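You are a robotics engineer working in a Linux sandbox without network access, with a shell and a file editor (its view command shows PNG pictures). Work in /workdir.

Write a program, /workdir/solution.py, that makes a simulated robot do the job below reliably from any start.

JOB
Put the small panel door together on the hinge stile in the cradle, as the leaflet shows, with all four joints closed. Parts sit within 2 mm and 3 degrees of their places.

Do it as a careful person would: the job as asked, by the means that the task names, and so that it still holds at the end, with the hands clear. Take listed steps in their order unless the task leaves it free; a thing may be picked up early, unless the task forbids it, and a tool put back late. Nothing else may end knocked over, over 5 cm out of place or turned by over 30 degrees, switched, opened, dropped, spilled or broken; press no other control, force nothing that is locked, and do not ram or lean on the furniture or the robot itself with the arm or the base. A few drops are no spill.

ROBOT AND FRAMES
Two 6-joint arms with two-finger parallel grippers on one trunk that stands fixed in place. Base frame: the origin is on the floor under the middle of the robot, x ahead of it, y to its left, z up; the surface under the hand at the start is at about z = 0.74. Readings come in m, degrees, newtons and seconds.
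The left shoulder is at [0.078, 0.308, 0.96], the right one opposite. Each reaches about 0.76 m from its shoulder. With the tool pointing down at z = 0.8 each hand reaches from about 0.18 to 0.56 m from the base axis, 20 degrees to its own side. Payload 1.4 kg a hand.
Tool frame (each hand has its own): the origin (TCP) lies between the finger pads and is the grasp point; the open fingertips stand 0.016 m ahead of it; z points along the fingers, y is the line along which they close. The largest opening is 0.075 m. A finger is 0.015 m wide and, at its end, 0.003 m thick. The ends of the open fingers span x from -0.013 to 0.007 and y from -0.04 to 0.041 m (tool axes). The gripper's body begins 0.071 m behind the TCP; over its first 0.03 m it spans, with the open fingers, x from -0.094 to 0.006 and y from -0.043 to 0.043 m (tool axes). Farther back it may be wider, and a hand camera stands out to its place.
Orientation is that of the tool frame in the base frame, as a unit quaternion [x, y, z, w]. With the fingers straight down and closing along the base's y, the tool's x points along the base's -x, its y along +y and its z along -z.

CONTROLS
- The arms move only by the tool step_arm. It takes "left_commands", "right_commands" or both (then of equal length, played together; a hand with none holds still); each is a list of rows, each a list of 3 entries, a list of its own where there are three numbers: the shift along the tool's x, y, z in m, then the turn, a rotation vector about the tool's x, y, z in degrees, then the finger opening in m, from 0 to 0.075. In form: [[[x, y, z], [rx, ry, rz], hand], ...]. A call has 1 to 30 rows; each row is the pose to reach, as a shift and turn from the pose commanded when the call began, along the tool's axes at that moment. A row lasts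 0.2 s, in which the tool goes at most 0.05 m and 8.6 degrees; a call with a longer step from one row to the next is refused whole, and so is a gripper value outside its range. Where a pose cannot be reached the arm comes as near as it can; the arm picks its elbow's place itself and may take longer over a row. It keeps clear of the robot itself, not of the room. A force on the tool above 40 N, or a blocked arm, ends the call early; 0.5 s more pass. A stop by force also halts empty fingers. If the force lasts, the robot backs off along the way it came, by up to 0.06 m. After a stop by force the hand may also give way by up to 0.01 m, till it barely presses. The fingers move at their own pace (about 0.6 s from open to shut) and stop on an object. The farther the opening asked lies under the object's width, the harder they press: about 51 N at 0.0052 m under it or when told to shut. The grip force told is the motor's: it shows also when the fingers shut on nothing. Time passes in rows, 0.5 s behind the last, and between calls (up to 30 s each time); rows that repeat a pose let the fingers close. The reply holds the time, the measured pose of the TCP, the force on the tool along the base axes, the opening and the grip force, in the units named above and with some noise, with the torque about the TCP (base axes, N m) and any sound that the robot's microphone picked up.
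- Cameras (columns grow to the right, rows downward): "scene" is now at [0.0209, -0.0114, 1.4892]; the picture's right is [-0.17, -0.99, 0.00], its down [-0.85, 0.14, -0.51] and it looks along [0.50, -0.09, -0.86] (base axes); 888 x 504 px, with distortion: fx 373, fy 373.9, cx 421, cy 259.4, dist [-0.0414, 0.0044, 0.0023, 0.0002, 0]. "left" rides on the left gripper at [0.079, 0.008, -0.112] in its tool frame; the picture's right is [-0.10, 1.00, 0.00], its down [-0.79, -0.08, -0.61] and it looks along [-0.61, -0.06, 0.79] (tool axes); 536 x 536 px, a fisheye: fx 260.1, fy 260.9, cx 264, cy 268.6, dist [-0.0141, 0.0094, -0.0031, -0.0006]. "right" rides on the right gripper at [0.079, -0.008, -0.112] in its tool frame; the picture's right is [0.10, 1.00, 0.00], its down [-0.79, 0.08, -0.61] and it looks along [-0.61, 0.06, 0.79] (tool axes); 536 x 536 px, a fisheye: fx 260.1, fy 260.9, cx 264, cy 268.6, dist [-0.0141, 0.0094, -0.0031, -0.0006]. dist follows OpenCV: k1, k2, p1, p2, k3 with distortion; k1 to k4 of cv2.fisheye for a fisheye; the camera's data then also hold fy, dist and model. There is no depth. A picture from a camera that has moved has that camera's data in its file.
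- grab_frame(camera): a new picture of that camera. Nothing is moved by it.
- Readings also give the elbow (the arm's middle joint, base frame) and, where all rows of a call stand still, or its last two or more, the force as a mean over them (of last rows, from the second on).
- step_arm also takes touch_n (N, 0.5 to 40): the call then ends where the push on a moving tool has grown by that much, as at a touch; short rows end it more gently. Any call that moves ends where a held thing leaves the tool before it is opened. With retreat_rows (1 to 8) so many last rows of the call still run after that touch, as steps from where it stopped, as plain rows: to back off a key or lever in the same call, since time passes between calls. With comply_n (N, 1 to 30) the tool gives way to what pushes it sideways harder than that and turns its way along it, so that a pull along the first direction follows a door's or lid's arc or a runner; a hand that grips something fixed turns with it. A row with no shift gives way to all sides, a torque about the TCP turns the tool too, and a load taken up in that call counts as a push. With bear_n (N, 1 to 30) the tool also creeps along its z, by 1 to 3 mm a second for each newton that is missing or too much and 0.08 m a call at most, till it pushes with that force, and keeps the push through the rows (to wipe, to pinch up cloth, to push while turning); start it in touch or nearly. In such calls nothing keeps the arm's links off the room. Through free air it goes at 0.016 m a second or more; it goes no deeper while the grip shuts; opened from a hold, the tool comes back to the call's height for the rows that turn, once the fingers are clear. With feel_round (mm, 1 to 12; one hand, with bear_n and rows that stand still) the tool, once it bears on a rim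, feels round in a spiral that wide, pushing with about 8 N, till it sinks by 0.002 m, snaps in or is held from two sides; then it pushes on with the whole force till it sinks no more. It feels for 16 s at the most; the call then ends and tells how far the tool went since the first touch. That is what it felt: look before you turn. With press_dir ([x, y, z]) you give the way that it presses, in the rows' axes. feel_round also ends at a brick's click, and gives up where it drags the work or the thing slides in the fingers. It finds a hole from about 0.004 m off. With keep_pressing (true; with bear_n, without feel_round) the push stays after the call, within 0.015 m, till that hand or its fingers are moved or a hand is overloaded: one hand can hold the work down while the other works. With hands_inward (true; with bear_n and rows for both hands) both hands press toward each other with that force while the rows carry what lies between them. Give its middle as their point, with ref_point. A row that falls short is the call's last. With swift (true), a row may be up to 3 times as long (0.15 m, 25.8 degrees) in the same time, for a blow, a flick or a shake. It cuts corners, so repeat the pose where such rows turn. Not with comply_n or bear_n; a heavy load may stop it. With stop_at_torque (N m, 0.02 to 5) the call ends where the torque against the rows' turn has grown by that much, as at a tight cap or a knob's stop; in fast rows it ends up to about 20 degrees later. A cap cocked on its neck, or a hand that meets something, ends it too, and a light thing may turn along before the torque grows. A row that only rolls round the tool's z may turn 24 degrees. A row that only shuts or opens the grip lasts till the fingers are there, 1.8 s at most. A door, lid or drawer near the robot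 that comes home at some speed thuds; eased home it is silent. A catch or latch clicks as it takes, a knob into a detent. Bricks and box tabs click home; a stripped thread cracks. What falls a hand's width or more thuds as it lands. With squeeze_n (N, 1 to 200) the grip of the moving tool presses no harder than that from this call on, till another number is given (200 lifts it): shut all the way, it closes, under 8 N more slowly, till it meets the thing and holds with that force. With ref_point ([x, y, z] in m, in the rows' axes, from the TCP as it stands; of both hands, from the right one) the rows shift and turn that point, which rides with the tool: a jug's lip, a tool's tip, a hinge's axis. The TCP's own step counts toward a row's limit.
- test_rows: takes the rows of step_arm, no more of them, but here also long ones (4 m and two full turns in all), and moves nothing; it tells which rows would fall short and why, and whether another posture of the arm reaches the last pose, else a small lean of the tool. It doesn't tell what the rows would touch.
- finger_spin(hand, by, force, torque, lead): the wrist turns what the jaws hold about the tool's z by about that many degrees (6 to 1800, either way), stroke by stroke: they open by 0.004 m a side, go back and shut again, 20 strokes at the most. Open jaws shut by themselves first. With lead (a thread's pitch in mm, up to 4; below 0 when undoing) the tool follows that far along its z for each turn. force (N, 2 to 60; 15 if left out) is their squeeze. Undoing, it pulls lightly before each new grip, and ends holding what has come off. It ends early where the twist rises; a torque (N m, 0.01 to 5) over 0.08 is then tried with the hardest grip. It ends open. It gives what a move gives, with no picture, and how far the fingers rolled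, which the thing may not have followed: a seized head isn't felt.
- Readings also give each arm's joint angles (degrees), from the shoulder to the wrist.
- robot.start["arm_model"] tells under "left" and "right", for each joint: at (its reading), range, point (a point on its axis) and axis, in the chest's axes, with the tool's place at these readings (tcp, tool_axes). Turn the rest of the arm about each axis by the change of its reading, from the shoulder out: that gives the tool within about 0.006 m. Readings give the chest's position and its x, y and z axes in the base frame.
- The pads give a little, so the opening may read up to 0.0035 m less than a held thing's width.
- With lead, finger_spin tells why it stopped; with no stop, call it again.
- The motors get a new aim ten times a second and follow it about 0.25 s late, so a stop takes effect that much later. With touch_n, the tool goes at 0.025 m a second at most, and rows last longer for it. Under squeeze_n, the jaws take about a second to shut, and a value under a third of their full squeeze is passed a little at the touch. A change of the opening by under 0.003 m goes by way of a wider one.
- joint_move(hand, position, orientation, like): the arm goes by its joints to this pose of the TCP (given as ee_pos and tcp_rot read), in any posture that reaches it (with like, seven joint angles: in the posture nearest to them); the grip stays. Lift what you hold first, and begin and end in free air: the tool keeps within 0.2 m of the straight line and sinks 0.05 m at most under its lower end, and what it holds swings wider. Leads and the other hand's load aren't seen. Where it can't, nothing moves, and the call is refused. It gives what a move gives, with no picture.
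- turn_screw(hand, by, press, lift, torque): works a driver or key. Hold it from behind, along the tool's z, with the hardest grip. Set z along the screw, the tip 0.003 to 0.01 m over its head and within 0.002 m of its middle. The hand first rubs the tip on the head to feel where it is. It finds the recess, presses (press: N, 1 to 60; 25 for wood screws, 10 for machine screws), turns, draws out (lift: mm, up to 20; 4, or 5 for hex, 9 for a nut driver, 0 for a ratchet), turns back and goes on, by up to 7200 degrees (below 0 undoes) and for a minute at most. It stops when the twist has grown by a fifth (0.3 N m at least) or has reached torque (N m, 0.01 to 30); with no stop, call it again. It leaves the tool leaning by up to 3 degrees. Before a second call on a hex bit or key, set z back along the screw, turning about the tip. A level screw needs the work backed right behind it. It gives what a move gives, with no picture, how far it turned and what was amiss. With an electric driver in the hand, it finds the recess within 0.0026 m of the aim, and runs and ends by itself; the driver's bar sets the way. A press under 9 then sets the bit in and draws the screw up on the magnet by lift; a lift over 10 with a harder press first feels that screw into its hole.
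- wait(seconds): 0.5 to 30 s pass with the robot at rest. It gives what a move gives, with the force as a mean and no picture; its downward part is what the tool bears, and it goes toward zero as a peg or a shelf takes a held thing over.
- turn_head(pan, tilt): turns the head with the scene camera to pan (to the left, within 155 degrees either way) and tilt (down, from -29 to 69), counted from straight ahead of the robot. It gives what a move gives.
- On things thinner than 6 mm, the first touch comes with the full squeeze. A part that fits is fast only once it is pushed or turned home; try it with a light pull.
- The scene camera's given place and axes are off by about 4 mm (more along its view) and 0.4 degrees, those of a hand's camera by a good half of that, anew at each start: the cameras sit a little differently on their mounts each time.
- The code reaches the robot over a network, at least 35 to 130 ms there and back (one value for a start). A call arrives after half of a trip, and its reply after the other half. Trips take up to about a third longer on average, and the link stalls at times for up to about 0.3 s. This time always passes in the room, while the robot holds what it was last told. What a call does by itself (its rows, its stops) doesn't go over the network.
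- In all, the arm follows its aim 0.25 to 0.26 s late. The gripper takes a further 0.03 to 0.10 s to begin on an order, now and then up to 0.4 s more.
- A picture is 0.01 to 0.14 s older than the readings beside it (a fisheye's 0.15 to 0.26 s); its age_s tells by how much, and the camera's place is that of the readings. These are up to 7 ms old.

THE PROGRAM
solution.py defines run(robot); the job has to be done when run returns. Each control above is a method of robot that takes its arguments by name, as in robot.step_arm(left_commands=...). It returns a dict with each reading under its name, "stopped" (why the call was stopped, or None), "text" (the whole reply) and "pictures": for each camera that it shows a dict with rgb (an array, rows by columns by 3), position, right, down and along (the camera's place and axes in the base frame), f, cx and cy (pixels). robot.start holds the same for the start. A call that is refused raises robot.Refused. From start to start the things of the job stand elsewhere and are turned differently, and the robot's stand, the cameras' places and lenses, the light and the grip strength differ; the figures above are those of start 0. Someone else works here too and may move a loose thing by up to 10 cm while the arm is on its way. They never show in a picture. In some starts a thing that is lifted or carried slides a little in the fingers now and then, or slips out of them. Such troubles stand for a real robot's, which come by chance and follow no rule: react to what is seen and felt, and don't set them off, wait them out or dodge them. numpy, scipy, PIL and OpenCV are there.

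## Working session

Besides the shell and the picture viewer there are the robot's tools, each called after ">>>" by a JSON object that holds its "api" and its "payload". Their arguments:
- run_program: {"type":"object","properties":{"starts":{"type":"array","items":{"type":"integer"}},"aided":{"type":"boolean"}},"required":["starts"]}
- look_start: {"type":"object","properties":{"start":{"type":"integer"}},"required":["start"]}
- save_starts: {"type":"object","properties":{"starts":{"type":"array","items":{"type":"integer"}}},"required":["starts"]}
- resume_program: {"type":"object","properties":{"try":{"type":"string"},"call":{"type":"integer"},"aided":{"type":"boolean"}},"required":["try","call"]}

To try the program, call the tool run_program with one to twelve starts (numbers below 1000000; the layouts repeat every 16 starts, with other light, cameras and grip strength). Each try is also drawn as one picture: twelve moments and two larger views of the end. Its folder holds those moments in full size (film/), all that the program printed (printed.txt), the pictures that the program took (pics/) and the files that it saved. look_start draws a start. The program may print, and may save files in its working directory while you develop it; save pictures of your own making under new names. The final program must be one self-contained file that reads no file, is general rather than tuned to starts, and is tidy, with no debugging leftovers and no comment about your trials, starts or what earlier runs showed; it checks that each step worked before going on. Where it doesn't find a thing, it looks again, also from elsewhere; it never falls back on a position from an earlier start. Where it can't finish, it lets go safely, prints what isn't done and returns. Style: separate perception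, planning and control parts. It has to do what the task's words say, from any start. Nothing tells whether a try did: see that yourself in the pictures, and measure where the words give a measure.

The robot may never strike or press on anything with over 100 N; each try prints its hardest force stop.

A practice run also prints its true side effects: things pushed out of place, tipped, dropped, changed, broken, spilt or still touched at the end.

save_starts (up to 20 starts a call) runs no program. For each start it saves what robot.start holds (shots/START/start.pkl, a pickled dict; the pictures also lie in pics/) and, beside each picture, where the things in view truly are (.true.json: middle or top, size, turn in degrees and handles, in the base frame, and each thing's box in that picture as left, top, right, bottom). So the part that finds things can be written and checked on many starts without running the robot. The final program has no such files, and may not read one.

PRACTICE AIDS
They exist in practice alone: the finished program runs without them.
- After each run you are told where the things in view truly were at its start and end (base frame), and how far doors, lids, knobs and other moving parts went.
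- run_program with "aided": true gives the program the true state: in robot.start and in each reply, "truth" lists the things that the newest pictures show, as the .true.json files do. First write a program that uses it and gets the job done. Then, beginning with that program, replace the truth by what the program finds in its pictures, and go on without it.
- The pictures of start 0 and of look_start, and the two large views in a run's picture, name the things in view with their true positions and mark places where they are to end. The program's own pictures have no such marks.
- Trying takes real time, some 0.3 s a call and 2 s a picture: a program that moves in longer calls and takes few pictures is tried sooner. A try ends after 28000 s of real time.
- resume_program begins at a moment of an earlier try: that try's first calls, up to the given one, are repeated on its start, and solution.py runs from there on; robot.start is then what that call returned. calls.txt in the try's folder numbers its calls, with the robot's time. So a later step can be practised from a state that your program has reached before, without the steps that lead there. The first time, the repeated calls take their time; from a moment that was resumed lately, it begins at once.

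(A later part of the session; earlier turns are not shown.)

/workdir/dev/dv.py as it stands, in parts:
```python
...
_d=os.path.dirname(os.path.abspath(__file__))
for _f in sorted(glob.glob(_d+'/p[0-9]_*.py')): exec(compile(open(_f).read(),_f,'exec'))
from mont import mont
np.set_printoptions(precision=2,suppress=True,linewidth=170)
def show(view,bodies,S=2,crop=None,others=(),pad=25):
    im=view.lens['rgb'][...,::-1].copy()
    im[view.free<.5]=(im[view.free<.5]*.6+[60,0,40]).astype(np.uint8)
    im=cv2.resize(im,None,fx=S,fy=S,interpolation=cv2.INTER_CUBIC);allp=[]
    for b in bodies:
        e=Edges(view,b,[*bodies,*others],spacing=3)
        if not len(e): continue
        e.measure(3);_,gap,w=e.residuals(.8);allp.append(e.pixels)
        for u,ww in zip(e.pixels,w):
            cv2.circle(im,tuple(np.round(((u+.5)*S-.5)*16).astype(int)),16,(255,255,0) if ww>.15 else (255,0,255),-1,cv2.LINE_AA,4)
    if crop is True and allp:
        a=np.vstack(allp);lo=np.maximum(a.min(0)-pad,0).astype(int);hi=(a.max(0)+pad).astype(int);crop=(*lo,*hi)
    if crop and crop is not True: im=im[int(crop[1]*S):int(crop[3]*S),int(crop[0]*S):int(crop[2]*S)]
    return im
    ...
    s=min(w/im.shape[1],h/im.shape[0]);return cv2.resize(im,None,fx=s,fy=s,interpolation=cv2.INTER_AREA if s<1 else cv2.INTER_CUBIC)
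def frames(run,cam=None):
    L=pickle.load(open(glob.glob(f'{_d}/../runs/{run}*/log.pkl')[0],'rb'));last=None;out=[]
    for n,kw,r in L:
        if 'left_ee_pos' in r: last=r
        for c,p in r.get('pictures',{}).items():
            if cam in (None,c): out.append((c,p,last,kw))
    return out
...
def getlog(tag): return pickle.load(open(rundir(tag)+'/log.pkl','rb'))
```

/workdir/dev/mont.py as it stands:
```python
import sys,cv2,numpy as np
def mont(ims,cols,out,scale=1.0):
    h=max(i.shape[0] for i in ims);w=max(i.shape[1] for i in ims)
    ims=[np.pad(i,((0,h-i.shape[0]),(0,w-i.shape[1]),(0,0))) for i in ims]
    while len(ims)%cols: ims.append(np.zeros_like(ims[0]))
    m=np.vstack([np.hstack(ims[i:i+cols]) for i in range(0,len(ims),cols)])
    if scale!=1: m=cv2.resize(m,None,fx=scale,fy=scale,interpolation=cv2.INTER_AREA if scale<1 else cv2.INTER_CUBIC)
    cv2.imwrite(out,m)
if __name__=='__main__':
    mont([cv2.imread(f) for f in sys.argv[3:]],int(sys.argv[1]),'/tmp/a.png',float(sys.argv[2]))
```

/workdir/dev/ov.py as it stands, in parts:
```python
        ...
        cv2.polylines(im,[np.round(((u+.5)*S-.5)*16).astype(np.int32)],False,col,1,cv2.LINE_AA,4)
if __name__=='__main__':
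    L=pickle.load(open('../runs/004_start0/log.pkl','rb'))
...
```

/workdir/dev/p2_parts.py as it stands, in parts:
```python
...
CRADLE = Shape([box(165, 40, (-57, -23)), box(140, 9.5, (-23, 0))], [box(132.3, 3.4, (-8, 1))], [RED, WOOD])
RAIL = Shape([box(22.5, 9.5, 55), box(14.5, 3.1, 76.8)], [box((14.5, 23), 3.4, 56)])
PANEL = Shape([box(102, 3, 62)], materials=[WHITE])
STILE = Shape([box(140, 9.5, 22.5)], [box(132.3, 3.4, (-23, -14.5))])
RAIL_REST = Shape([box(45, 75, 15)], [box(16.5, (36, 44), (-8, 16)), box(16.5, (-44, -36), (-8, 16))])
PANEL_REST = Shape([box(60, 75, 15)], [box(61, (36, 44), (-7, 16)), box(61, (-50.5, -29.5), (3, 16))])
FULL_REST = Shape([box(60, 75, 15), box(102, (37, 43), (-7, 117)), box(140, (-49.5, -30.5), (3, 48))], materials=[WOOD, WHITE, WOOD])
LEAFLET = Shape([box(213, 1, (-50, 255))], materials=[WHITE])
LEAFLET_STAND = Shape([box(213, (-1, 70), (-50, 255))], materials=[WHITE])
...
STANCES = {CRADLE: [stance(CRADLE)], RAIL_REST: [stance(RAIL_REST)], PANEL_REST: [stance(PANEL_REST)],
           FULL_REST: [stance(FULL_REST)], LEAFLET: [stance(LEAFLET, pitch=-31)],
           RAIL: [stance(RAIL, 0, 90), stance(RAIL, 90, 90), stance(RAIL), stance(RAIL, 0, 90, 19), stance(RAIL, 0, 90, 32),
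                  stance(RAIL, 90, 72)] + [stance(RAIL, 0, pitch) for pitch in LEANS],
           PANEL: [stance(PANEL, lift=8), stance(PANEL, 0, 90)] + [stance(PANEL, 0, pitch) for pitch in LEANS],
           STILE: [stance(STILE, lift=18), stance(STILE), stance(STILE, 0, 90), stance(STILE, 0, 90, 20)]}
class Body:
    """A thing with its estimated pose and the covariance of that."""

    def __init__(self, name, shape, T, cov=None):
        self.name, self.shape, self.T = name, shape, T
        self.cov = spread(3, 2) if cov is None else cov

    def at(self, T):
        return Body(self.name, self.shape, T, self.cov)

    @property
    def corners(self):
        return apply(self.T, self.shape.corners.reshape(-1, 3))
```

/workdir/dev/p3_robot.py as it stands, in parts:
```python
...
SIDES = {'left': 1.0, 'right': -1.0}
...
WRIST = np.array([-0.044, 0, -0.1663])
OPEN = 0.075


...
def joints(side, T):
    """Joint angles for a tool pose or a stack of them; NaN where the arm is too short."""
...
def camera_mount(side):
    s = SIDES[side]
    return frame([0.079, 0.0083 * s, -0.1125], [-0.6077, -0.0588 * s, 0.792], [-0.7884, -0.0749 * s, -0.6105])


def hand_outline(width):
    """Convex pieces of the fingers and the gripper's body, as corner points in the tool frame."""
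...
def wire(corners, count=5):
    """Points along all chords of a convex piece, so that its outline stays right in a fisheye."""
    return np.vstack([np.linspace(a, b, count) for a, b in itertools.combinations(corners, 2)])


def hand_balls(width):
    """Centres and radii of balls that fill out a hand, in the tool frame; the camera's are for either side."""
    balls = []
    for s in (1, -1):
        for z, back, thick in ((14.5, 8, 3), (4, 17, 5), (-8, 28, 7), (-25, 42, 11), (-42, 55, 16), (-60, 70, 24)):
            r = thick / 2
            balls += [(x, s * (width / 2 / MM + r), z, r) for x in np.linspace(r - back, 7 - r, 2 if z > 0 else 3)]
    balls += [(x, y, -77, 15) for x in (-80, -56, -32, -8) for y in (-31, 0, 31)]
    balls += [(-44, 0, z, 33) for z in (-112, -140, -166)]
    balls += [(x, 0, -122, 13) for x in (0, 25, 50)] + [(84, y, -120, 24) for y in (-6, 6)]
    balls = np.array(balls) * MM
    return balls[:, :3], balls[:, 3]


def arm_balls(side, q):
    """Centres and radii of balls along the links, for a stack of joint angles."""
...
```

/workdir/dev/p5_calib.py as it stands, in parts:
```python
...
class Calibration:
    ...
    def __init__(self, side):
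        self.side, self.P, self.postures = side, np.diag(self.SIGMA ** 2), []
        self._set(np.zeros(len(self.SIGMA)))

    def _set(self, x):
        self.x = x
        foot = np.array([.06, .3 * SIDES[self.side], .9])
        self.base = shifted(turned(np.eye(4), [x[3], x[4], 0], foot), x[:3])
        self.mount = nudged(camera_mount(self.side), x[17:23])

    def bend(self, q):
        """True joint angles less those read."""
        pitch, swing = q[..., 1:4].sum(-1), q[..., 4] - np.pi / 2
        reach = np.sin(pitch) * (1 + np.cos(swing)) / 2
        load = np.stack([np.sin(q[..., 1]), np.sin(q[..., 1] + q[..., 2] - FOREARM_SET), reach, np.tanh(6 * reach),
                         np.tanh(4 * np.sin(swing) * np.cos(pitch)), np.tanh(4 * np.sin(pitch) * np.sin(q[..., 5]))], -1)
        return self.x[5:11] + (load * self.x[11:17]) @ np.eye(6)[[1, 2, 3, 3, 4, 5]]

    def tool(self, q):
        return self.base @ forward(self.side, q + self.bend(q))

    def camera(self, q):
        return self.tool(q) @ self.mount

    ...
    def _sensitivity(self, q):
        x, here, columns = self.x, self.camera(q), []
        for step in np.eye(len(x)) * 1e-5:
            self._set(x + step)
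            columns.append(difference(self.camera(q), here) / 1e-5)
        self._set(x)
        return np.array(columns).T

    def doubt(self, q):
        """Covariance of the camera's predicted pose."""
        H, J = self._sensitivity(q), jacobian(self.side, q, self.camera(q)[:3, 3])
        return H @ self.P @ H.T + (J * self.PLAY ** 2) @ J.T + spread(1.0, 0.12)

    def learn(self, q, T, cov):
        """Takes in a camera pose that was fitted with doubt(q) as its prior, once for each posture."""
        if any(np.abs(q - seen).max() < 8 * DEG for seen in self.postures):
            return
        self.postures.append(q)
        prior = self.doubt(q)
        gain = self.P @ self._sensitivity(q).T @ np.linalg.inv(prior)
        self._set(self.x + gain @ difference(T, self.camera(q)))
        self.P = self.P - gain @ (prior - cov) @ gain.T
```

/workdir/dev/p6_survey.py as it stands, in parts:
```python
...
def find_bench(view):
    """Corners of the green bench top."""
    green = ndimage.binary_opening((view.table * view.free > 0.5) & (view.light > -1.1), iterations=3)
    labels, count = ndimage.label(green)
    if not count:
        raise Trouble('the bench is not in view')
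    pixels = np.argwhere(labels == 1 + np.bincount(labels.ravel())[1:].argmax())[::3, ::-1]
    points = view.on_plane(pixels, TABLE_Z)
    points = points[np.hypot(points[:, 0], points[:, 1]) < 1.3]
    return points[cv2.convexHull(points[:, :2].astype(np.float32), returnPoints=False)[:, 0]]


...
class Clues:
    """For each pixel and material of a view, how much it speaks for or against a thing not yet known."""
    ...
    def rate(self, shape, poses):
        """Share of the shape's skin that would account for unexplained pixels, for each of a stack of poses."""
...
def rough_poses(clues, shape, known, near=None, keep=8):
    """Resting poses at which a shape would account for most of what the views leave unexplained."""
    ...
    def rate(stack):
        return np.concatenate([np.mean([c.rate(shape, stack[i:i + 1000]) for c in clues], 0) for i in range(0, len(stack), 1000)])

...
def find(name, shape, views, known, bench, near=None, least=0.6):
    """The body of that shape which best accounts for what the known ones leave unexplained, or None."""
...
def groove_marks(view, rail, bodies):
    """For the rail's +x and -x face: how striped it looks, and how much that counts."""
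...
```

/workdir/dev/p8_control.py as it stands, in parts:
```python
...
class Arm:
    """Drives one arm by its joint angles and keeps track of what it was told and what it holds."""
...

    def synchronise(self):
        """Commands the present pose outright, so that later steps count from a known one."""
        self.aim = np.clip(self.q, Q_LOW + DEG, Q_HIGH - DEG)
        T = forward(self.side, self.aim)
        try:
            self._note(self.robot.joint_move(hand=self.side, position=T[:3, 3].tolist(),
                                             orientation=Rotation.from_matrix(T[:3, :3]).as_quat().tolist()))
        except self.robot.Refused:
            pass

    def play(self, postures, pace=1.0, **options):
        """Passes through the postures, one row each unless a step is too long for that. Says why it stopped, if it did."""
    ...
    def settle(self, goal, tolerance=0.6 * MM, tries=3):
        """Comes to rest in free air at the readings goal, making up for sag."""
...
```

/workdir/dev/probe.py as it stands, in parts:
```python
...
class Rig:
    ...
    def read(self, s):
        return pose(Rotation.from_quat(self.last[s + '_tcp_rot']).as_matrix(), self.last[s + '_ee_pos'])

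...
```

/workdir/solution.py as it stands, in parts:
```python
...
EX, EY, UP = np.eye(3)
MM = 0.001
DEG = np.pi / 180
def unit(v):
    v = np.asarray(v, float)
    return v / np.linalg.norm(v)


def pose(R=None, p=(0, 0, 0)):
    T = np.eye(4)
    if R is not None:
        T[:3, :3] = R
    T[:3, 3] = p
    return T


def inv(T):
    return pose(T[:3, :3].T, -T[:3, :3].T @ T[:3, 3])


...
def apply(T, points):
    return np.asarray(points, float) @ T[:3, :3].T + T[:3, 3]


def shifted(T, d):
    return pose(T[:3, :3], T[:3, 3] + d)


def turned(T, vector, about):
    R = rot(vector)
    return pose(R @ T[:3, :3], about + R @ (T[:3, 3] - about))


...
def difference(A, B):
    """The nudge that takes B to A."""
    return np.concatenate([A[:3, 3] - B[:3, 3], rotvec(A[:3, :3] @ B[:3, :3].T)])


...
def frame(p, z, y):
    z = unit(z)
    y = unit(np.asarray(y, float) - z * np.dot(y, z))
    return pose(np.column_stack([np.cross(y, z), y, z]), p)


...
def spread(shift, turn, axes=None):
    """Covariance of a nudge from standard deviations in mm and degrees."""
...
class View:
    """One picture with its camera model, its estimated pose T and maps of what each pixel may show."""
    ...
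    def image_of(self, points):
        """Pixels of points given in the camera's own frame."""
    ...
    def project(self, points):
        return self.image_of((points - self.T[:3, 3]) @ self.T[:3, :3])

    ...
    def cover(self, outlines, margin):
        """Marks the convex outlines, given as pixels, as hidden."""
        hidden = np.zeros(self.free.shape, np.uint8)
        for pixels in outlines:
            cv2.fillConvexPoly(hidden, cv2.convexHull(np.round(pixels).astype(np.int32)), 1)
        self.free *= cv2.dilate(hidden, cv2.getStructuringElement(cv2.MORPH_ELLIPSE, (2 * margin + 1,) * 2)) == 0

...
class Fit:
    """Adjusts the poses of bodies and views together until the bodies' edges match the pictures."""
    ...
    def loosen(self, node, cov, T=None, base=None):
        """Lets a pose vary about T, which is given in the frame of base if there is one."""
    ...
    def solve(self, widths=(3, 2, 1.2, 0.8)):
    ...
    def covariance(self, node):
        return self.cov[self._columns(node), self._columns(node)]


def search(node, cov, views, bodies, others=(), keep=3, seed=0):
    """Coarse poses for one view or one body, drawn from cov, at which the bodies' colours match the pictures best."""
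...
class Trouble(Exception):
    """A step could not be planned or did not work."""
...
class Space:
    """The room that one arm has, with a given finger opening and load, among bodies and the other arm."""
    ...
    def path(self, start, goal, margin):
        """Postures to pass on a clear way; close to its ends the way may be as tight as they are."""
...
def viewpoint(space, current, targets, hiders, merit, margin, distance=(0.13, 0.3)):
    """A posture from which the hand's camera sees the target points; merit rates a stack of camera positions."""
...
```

View /tmp/a.png

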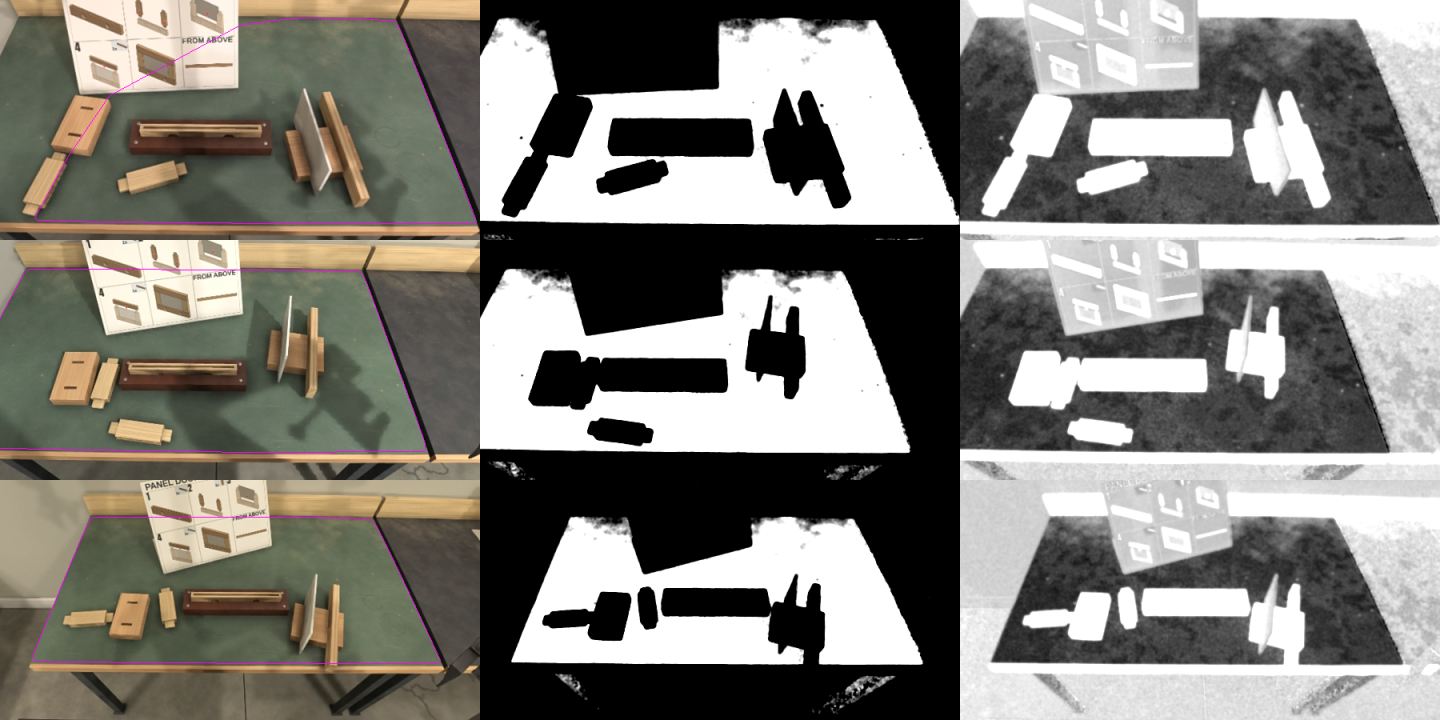

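```bash
cd /workdir/dev; python - <<'E'
s=open('p6_survey.py').read()
s=s.replace('''    pixels = np.argwhere(labels == 1 + np.bincount(labels.ravel())[1:].argmax())[::3, ::-1]
''','''    areas = np.bincount(labels.ravel())[1:]
    pixels = np.argwhere(np.isin(labels, 1 + np.flatnonzero(areas > 0.06 * areas.max())))[::3, ::-1]
''')
open('p6_survey.py','w').write(s)
s=open('p5_calib.py').read()
s=s.replace('''        self._set(np.zeros(len(self.SIGMA)))
''','''        self.local = np.eye(4)
        self._set(np.zeros(len(self.SIGMA)))
''')
s=s.replace('''        self.base = shifted(turned(''','''        self.base = self.local @ shifted(turned(''')
s=s[:s.index('    def learn')]+'''    def correct(self, q=None, T=None):
        """Makes the camera's pose at q come out as T, for moves near q; with no arguments, undoes that."""
        self.local = np.eye(4) if q is None else T @ inv(self.camera(q)) @ self.local
        self._set(self.x)

    def learn(self, q, T, cov):
        """Takes in a camera pose that was fitted with doubt(q) as its prior, once for each posture."""
        self.correct()
        if all(np.abs(q - seen).max() > 8 * DEG for seen in self.postures):
            self.postures.append(q)
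            prior = self.doubt(q)
            gain = self.P @ self._sensitivity(q).T @ np.linalg.inv(prior)
            self._set(self.x + gain @ difference(T, self.camera(q)))
            self.P = self.P - gain @ (prior - cov) @ gain.T
        self.correct(q, T)


'''
open('p5_calib.py','w').write(s)
E
cat > p6z_sight.py <<'E'
class Sight:
    """Keeps the poses of the things on the bench, of the hands and of what they hold up to date."""

    def __init__(self, robot, arms):
        self.robot, self.arms = robot, arms
        self.bodies, self.bench, self.scene, self.tints = [], None, None, {}

    def named(self, name):
        return next((body for body in self.bodies if body.name == name), None)

    def besides(self, *excluded):
        return [body for body in self.bodies if body not in excluded]

    def take(self, camera):
        """A new view in which the arms are masked."""
        view = View(self.robot.grab_frame(camera=camera)['pictures'][camera], self.tints.get(camera))
        self.tints[camera], view.arm = view.tint, self.arms.get(camera)
        if view.arm:
            view.q = joints(camera, view.read @ inv(camera_mount(camera)))
            view.T = view.arm.calibration.camera(view.q)
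            view.cover([view.image_of(apply(inv(camera_mount(camera)), wire(piece))) for piece in hand_outline(view.arm.width)], 3)
        return view

    def mask_arms(self, view):
        shell = Rotation.random(40, random_state=0).apply(EX)
        for arm in self.arms.values():
            if arm is not view.arm:
                centres, radii = (np.concatenate(v) for v in zip(arm.links(), (apply(arm.tool, CAMERA_BALLS[:, :3]), CAMERA_BALLS[:, 3])))
                pieces = [apply(arm.tool, wire(piece)) for piece in hand_outline(arm.width)] + list(centres[:, None] + radii[:, None, None] * shell)
                ahead = [(piece - view.T[:3, 3]) @ view.T[:3, 2] > 0.01 for piece in pieces]
                view.cover([view.project(piece[keep]) for piece, keep in zip(pieces, ahead) if keep.sum() > 3], 4)
        return view

    def loads(self):
        return [arm.held for arm in self.arms.values() if arm.load]

    def overview(self):
        self.scene = self.mask_arms(self.take('scene'))
        if self.bench is None:
            self.bench = find_bench(self.scene)
        return self.scene

    def discover(self, name, shape, views, near=None):
        """Searches the views for a thing and, if it is there, adds it to what is known."""
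        body = find(name, shape, views, self.bodies + self.loads(), self.bench, near)
        if body:
            self.bodies.append(body)
        return body

    def _landmarks(self, *excluded):
        return [body for body in self.besides(*excluded) if body.shape is not LEAFLET_STAND]

    @staticmethod
    def _best_start(node, cov, views, bodies, others, T):
        """Moves the node to the one of its own and the searched poses from which a fit ends best."""
        best = None
        for start in [node.T, *search(node, cov, views, bodies, others, keep=2)]:
            node.T = start
            fit = Fit(views, bodies, others).loosen(node, cov, T).solve((3, 2, 1.2))
            support, count = fit.support()
            if best is None or support * count - 0.3 * fit.strain > best[0]:
                best = support * count - 0.3 * fit.strain, node.T
        node.T = best[1]

    def look(self, arms, unsure=()):
        """Takes a picture with each of the arms' cameras and fits everything in them. Returns the fit."""
        views, priors = [self.take(arm.side) for arm in arms], {}
        for view in views:
            calibration = view.arm.calibration
            local = calibration.local
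            priors[view] = calibration.doubt(view.q), inv(local) @ view.T
            self.mask_arms(view)
            self._best_start(view, priors[view][0], [view], self._landmarks(*unsure), [*unsure, *self.loads()], priors[view][1])
        held = {view: view.arm.load.at(view.T @ inv(view.arm.calibration.mount) @ view.arm.load.T) for view in views if view.arm.load}
        things = self._landmarks() + list(held.values())
        others = [body for body in self.bodies if body not in things] + [arm.held for arm in self.arms.values() if arm.load and arm not in arms]
        before = {body: body.T for body in things}
        for view, body in held.items():
            body.cov = np.kron(np.eye(2), view.arm.tool[:3, :3]) @ body.cov @ np.kron(np.eye(2), view.arm.tool[:3, :3].T)
        for body in things:
            if body in unsure or body in held.values() and np.trace(body.cov[:3, :3]) > (3 * MM) ** 2:
                self._best_start(body, body.cov, views, [body], [b for b in things + others if b is not body], body.T)
        fit = Fit(views, things, others)
        for view in views:
            fit.loosen(view, *priors[view])
        for body in self._landmarks(self.named('cradle')):
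            fit.loosen(body, body.cov, before[body])
        for view, body in held.items():
            fit.loosen(body, body.cov, inv(view.arm.calibration.mount) @ view.arm.load.T, view)
        fit.solve((2, 1.2, 0.8))
        for body in self._landmarks(self.named('cradle')):
            if fit.support(body)[0] > 0.3:
                body.cov = fit.covariance(body) + spread(0.7, 0.3)
            else:
                body.T = before[body]
        for view in views:
            view.arm.calibration.learn(view.q, view.T, fit.covariance(view))
        for view, body in held.items():
            view.arm.load.T = view.arm.calibration.mount @ inv(view.T) @ body.T
            view.arm.load.cov = spread(1.2, 0.8)
            view.arm.load.support = fit.support(body)
        for body in self.bodies:
            if body.shape is RAIL:
                body.marks += [groove_marks(view, body, things) for view in views]
        self.fits = [*getattr(self, 'fits', [])[-3:], fit]  #D
        note('look', [a.side[0] for a in arms], [f'{difference(v.T, priors[v][1]) / ([MM] * 3 + [DEG] * 3)}' for v in views], ' '.join(f'{b.name[:1] + b.name[-1]}:{fit.support(b)[0]:.2f}/{fit.support(b)[1]}' for b in things if fit.support(b)[1]))  #D
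        snap(fit)  #D
        return fit


E
python - <<'E'
s=open('/workdir/dev/p3_robot.py').read()
s=s.replace('''    balls += [(-44, 0, z, 33) for z in (-112, -140, -166)]
    balls += [(x, 0, -122, 13) for x in (0, 25, 50)] + [(84, y, -120, 24) for y in (-6, 6)]
    balls = np.array(balls) * MM
''','''    balls += [(-44, 0, z, 33) for z in (-112, -140, -166)]
    balls = np.vstack([np.array(balls) * MM, CAMERA_BALLS])
''').replace("OPEN = 0.075\n","CAMERA_BALLS = np.array([(x, 0, -122, 13) for x in (0, 25, 50)] + [(84, y, -120, 24) for y in (-6, 6)]) * MM\nOPEN = 0.075\n")
open('/workdir/dev/p3_robot.py','w').write(s)
s=open('/workdir/dev/p2_parts.py').read()
s=s.replace("        self.cov = spread(3, 2) if cov is None else cov\n","        self.cov = spread(3, 2) if cov is None else cov\n        self.marks = []\n")
open('/workdir/dev/p2_parts.py','w').write(s)
s=open('/workdir/dev/p8_control.py').read()
s=s.replace('''    def synchronise(self):''','''    @property
    def held(self):
        return self.load.at(self.tool @ self.load.T)

    def links(self):
        centres, radii = arm_balls(self.side, (self.q + self.calibration.bend(self.q))[None])
        return apply(self.calibration.base, centres[0]), radii

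    def synchronise(self):''')
open('/workdir/dev/p8_control.py','w').write(s)
s=open('/workdir/dev/dv.py').read()
i,j=s.index('def show'),s.index('def frames')
blk=s[i:j]
open('/workdir/dev/dv.py','w').write(s[:i]+"exec(open(_d+'/d_show.py').read())\n"+s[j:])
open('/workdir/dev/d_show.py','w').write(blk+'''
_NOTES=[];_SNAP=[0]
def note(*a):
    line=f'[{_calls()}] '+' '.join(str(x) for x in a)
    if _OUT:
        with open(_OUT+'/notes.txt','a') as f: f.write(line+'\\n')
    else: print(line)
_calls=lambda:0
_OUT=None
def snap(fit):
    for v in fit.views:
        _SNAP[0]+=1
        cv2.imwrite(f'{_OUT or "/tmp"}/fit{_calls():03d}_{_SNAP[0]%10}.jpg',show(v,fit.bodies,2,others=[b for b in fit.all if b not in fit.bodies]))
''')
E
cat > d_log.py <<'E'

import pickle as _pickle, traceback as _tb, time as _time
np.set_printoptions(precision=1,suppress=True,linewidth=170)
class _Logged:
    def __init__(s,r):
        s._r=r;s.start=r.start;s.Refused=r.Refused;s.log=[('start',{},r.start)]
    def __getattr__(s,n):
        f=getattr(s._r,n)
        def g(**k):
            try: r=f(**k)
            except s.Refused as e:
                s.log.append((n,k,{'refused':str(e)}));note('REFUSED',n,str(e)[:200]);raise
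            s.log.append((n,k,r))
            if r.get('stopped'): note('STOP',str(r['stopped'])[:150])
            return r
        return g
_run=run
def run(robot):
    global _calls,_OUT
    r=_Logged(robot);t=_time.process_time();_OUT=getattr(robot,'out','.') if type(robot).__name__=='Replay' else '.';_calls=lambda:len(r.log)-1
    try: _run(r)
    except Exception: print(_tb.format_exc()[-1500:])
    finally:
        if _OUT=='.': _pickle.dump(r.log,open('log.pkl','wb'))
        print('calls',len(r.log)-1,'cpu',round(_time.process_time()-t))
E
cat > build.sh <<'E'
#!/bin/bash
# build.sh            -> final solution
# build.sh dev [x.py] -> dev solution: parts + extra files + logging wrapper
cd /workdir/dev
if [ $# -eq 0 ]; then cat $(LC_ALL=C ls p[0-9]*_*.py) | grep -v '#D$' | python -c "import sys;print(sys.stdin.read().rstrip())" > ../solution.py
else shift; cat $(LC_ALL=C ls p[0-9]*_*.py) d_show.py "$@" d_log.py > ../solution.py; fi
python -m py_compile ../solution.py && wc -l ../solution.py; rm -rf ../__pycache__
E
sed -i "s#/p\[0-9\]_\*.py#/p[0-9]*_*.py#" dv.py
cat > replay.py <<'E'
"""replay.py TAG : runs ../solution.py (dev build) on a logged try; stops where the calls differ"""
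import sys,pickle,glob,os,shutil,numpy as np
class End(BaseException): pass
class Replay:
    class Refused(Exception): pass
    def __init__(s,tag,upto=10**9):
        s.log=pickle.load(open(sorted(glob.glob(f'/workdir/runs/*{tag}'))[-1]+'/log.pkl','rb'));s.start=s.log[0][2];s.i=0;s.upto=upto
        s.out='/tmp/rp';shutil.rmtree(s.out,ignore_errors=True);os.makedirs(s.out)
    def __getattr__(s,n):
        def g(**k):
            s.i+=1
            if s.i>=min(len(s.log),s.upto): raise End('end')
            m,kw,r=s.log[s.i]
            if m!=n or kw.get('camera')!=k.get('camera'): raise End(f'diverged at {s.i}: {n} vs {m}')
            if 'refused' in r: raise s.Refused(r['refused'])
            return r
        return g
def replay(tag,upto=10**9):
    G={};exec(compile(open('/workdir/solution.py').read(),'/workdir/solution.py','exec'),G)
    try: G['run'](Replay(tag,upto))
    except End as e: print(e)
    return G
if __name__=='__main__': replay(sys.argv[1],*map(int,sys.argv[2:]))
E
cat > p9_job.py <<'E'
# ======================================================================================================
# Control: the job
# ======================================================================================================

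PARKED = np.array([-55, -12, 115, 72, 90, 0]) * DEG


class Job:
    def __init__(self, robot):
        self.robot = robot
        self.arms = {side: Arm(robot, side) for side in SIDES}
        self.sight = Sight(robot, self.arms)
        globals()['JOB'] = self  #D

    def other(self, arm):
        return next(a for a in self.arms.values() if a is not arm)

    def space(self, arm, *ignored):
        other = self.other(arm)
        centres, radii = Space(other.calibration, [], other.width, other.load).balls(other.q[None])
        return Space(arm.calibration, self.sight.besides(*ignored), arm.width, arm.load, (centres[0], radii))

    def travel(self, arm, q, margin=None):
        arm.calibration.correct()
        way = self.space(arm).path(arm.q, q, margin or arm.margin)
        if arm.play([p + arm.bias for p in way]):
            raise Trouble(f'the {arm.side} arm was stopped on its way')

    def park(self, arm):
        if np.abs(arm.q - PARKED).max() > 5 * DEG:
            self.travel(arm, PARKED)

    def peek(self, arm, targets, merit, distance=(0.15, 0.3), unsure=()):
        arm.calibration.correct()
        q = viewpoint(self.space(arm), arm.q, targets, self.sight.bodies, merit, arm.margin + 0.01, distance)
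        self.travel(arm, q)
        arm.settle(q, tries=1)
        return self.sight.look([arm], unsure)

    def survey(self):
        for arm in self.arms.values():
            arm.synchronise()
            arm.play([PARKED])
        self.robot.turn_head(pan=0, tilt=56)
        sight = self.sight
        views = [sight.overview()]
        cradle = sight.discover('cradle', CRADLE, views)
        cradle.T = frame([*cradle.T[:2, 3], STANCES[CRADLE][0][2, 3]], UP, cradle.T[:3, 1] * np.sign(cradle.T[0, 1]))
        sight.discover('leaflet', LEAFLET, views).shape = LEAFLET_STAND
        rest = sight.discover('panel rest', FULL_REST, views)
        rest.shape = PANEL_REST
        sight.bodies += [Body('panel', PANEL, rest.T @ pose(None, [0, 0.04, 0.055]), spread([3, 3, 0.5], [1.5, 0.3, 1], None)),
                         Body('stile', STILE, rest.T @ pose(None, [0, -0.04, 0.0255]), spread([3, 3, 0.5], [1.5, 0.3, 1], None))]
        sight.discover('rail rest', RAIL_REST, views)
        for name in ('rail 1', 'rail 2'):
            sight.discover(name, RAIL, views)

    def calibrate(self, arm):
        cradle = self.sight.named('cradle')
        for direction in ([-1, 0.5 * SIDES[arm.side], 2.5], [-0.3, 1.2 * SIDES[arm.side], 1], [-1, -0.1 * SIDES[arm.side], 0.6]):
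            self.peek(arm, cradle.corners, lambda eyes: 4 * directions(eyes - cradle.T[:3, 3]) @ unit(direction), (0.2, 0.33))


def directions(vectors):
    return vectors / np.linalg.norm(vectors, axis=-1, keepdims=True)
E
python - <<'E'
s=open('/workdir/dev/p8_control.py').read()
s=s.replace('''    @property
    def held(self):''','''    @property
    def margin(self):
        """The room to keep from things on the way, which shrinks as the arm is calibrated."""
        return 0.02 + 0.035 / (1 + len(self.calibration.postures)) ** 2

    @property
    def held(self):''')
open('/workdir/dev/p8_control.py','w').write(s)
E
cat > e5.py <<'E'
def run(robot):
    job=Job(robot);job.survey()
    for arm in job.arms.values():
        job.calibrate(arm)
        if arm.side=='left':
          for b in [b for b in job.sight.bodies if b.shape is RAIL]:
            for s in (1,-1):
                d=unit(s*b.T[:3,0]+UP*.9)
                job.peek(arm,b.corners,lambda e:4*directions(e-b.T[:3,3])@d,(.14,.22),[b])
                note(b.name,b.T[:3,3]*1e3,b.T[2,:3]*100,np.array(b.marks[-1]).ravel()*100)
        job.park(arm)
E
./build.sh dev e5.py
```

```text
1403 ../solution.py
```

>>> {"api": "run_program", "payload": {"starts": [38,45]}}

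```text
start 38: the program ran to its end; ended at 117 s after 38 calls; force stops 0; side effects: none; picture: runs/008_start38/film.png
truly, at the start (base frame, m): door rail middle [0.528, 0.238, 0.749], turned -75.0 degrees; door rail middle [0.507, 0.254, 0.77], turned 9.0 degrees; plywood panel middle [0.492, -0.222, 0.81], turned 5.0 degrees; plain stile middle [0.498, -0.302, 0.78], turned 5.0 degrees; panel rest middle [0.495, -0.262, 0.755], turned 5.0 degrees; hinge stile middle [0.55, 0.039, 0.774], turned -90.0 degrees
truly, at the end (base frame, m): door rail middle [0.528, 0.238, 0.749], turned -75.0 degrees; door rail middle [0.507, 0.254, 0.77], turned 9.0 degrees; plywood panel middle [0.492, -0.222, 0.81], turned 5.0 degrees; plain stile middle [0.498, -0.302, 0.78], turned 5.0 degrees; panel rest middle [0.495, -0.262, 0.755], turned 5.0 degrees; rail rest middle [0.55, 0.38, 0.755], turned -81.0 degrees
calls 38 cpu 41

start 45: the program ran to its end; ended at 8 s after 6 calls; force stops 0; side effects: none; picture: runs/008_start45/film.png
truly, at the start (base frame, m): door rail middle [0.397, 0.146, 0.749], turned 18.0 degrees; door rail middle [0.382, 0.387, 0.749], turned -103.0 degrees; plywood panel middle [0.456, -0.203, 0.81], turned 7.0 degrees; plain stile middle [0.466, -0.283, 0.78], turned 7.0 degrees; hinge stile middle [0.5, 0.04, 0.774], turned -90.0 degrees; rail rest middle [0.536, 0.333, 0.755], turned -99.0 degrees; panel rest middle [0.461, -0.243, 0.755], turned 7.0 degrees
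truly, at the end (base frame, m): door rail middle [0.397, 0.146, 0.749], turned 18.0 degrees; door rail middle [0.382, 0.387, 0.749], turned -103.0 degrees; plywood panel middle [0.456, -0.203, 0.81], turned 7.0 degrees; plain stile middle [0.466, -0.283, 0.78], turned 7.0 degrees; panel rest middle [0.461, -0.243, 0.755], turned 7.0 degrees; rail rest middle [0.536, 0.333, 0.755], turned -99.0 degrees
Traceback (most recent call last):
  File "solution.py", line 1399, in run
    try: _run(r)
         ~~~~^^^
  File "solution.py", line 1369, in run
    job=Job(robot);job.survey()
                   ~~~~~~~~~~^^
  File "solution.py", line 1322, in survey
    sight.discover('leaflet', LEAFLET, views).shape = LEAFLET_STAND
    ^^^^^^^^^^^^^^^^^^^^^^^^^^^^^^^^^^^^^^^^^^^^^^^
AttributeError: 'NoneType' object has no attribute 'shape' and no __dict__ for setting new attributes

calls 6 cpu 5
```

```bash
cd /workdir; cut -c1-230 runs/008_start38/notes.txt; cd dev; python mont.py 5 0.37 ../runs/008_start38/fit*.jpg; cat > t2.py <<'E'
from dv import *
v=View(getlog(f'start45')[-1][2]['pictures']['scene']);bench=find_bench(v);K=[find('c',CRADLE,[v],[],bench)]
c=Clues(v,K,bench)
for T in rough_poses([c],LEAFLET,K): print(T[:3,3],T[:3,0],c.rate(LEAFLET,T[None]))
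print(v.maps[150,300],v.maps[150,350],v.redness[150,350],v.lens['rgb'][150,350],v.tint)
cv2.imwrite('/tmp/b.png',np.hstack([v.lens['rgb'][:300,150:600,::-1],v.maps[:300,150:600,::-1]*255]))
E
python t2.py
```

```text
[9] look ['l'] ['[ 5.3  2.3  2.9  2.5  0.7 -2.4]'] ce:0.69/331 pt:0.68/54 pl:0.67/99 se:0.80/15 rt:0.80/40 r1:0.64/56 r2:0.52/62
[12] look ['l'] ['[ 1.5  0.8  0.7 -0.   0.2  0.1]'] ce:0.69/298 pt:0.67/50 pl:0.61/78 se:0.72/13 rt:0.84/99 r1:0.65/56 r2:0.53/77
[15] look ['l'] ['[ 0.1  1.7  0.4  0.2  0.1 -0.2]'] ce:0.63/270 pt:0.70/57 pl:0.48/47 rt:0.81/68 r1:0.57/36 r2:0.51/71
[18] look ['l'] ['[-2.  -1.7 -1.2 -0.3  0.3  0. ]'] ce:0.35/62 pt:0.74/20 pl:0.46/34 se:0.57/7 rt:0.75/198 r1:0.49/125 r2:0.49/104
[18] rail 1 [529.9 239.1 749.9] [  0.3 100.   -0.5] [ 3.4 37.5  0.   0. ]
[21] look ['l'] ['[ 1.   0.8 -0.7 -0.  -0.1  0. ]'] ce:0.65/205 rt:0.81/85 r1:0.67/92 r2:0.45/92
[21] rail 1 [529.8 238.9 749.5] [  0.4 100.   -0.1] [  0.    0.  -14.1  28.6]
[24] look ['l'] ['[-0.2  2.4 -0.7 -0.1  0.1  0.1]'] ce:0.67/151 rt:0.84/70 r1:0.61/105 r2:0.43/159
[24] rail 2 [508.1 254.  770. ] [ 3.5 93.9 34.2] [0. 0. 0. 0.]
[27] look ['l'] ['[ 0.   0.1 -0.3 -0.1 -0.   0.2]'] ce:0.66/284 rt:0.83/69 r1:0.63/83 r2:0.51/140
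[27] rail 2 [508.2 254.2 770.4] [ 3.9 93.9 34.3] [ 0.   0.   5.4 83.5]
[31] look ['r'] ['[ 5.5 -2.8  2.8 -1.   4.  -0.8]'] ce:0.57/318 pt:0.55/72 pl:0.63/81 se:0.77/41 rt:0.71/56 r1:0.51/35 r2:0.38/38
[34] look ['r'] ['[-0.3 -0.4  0.8  0.2 -0.   0. ]'] ce:0.52/289 pt:0.47/49 pl:0.59/61 se:0.64/28 rt:0.69/46 r1:0.58/32 r2:0.35/31
[37] look ['r'] ['[ 3.9 -1.8 -5.4 -0.8  0.5  0.3]'] ce:0.59/272 pt:0.53/58 pl:0.38/47 rt:0.70/66 r1:0.27/35 r2:0.49/65
[0.69 0.17 0.78] [ 0.06 -1.    0.  ] [0.31]
[0.73 0.13 0.78] [ 0.6 -0.8  0. ] [0.28]
[0.72 0.13 0.78] [ 0.43 -0.9   0.  ] [0.28]
[0.79 0.13 0.78] [ 0.39 -0.92  0.  ] [0.27]
[0.79 0.1  0.78] [ 0.36 -0.93  0.  ] [0.25]
[0.78 0.12 0.78] [ 0.42 -0.91  0.  ] [0.25]
[0.76 0.14 0.78] [ 0.16 -0.99  0.  ] [0.24]
[0.8  0.1  0.78] [ 0.41 -0.91  0.  ] [0.23]
[0. 0. 1.] [0.6 0.  0.4] 0.119508505 [255 255 236] [-0.12 -0.21  4.84][ WARN:0@6.502] global loadsave.cpp:1063 imwrite_ Unsupported depth image for selected encoder is fallbacked to CV_8U.
```

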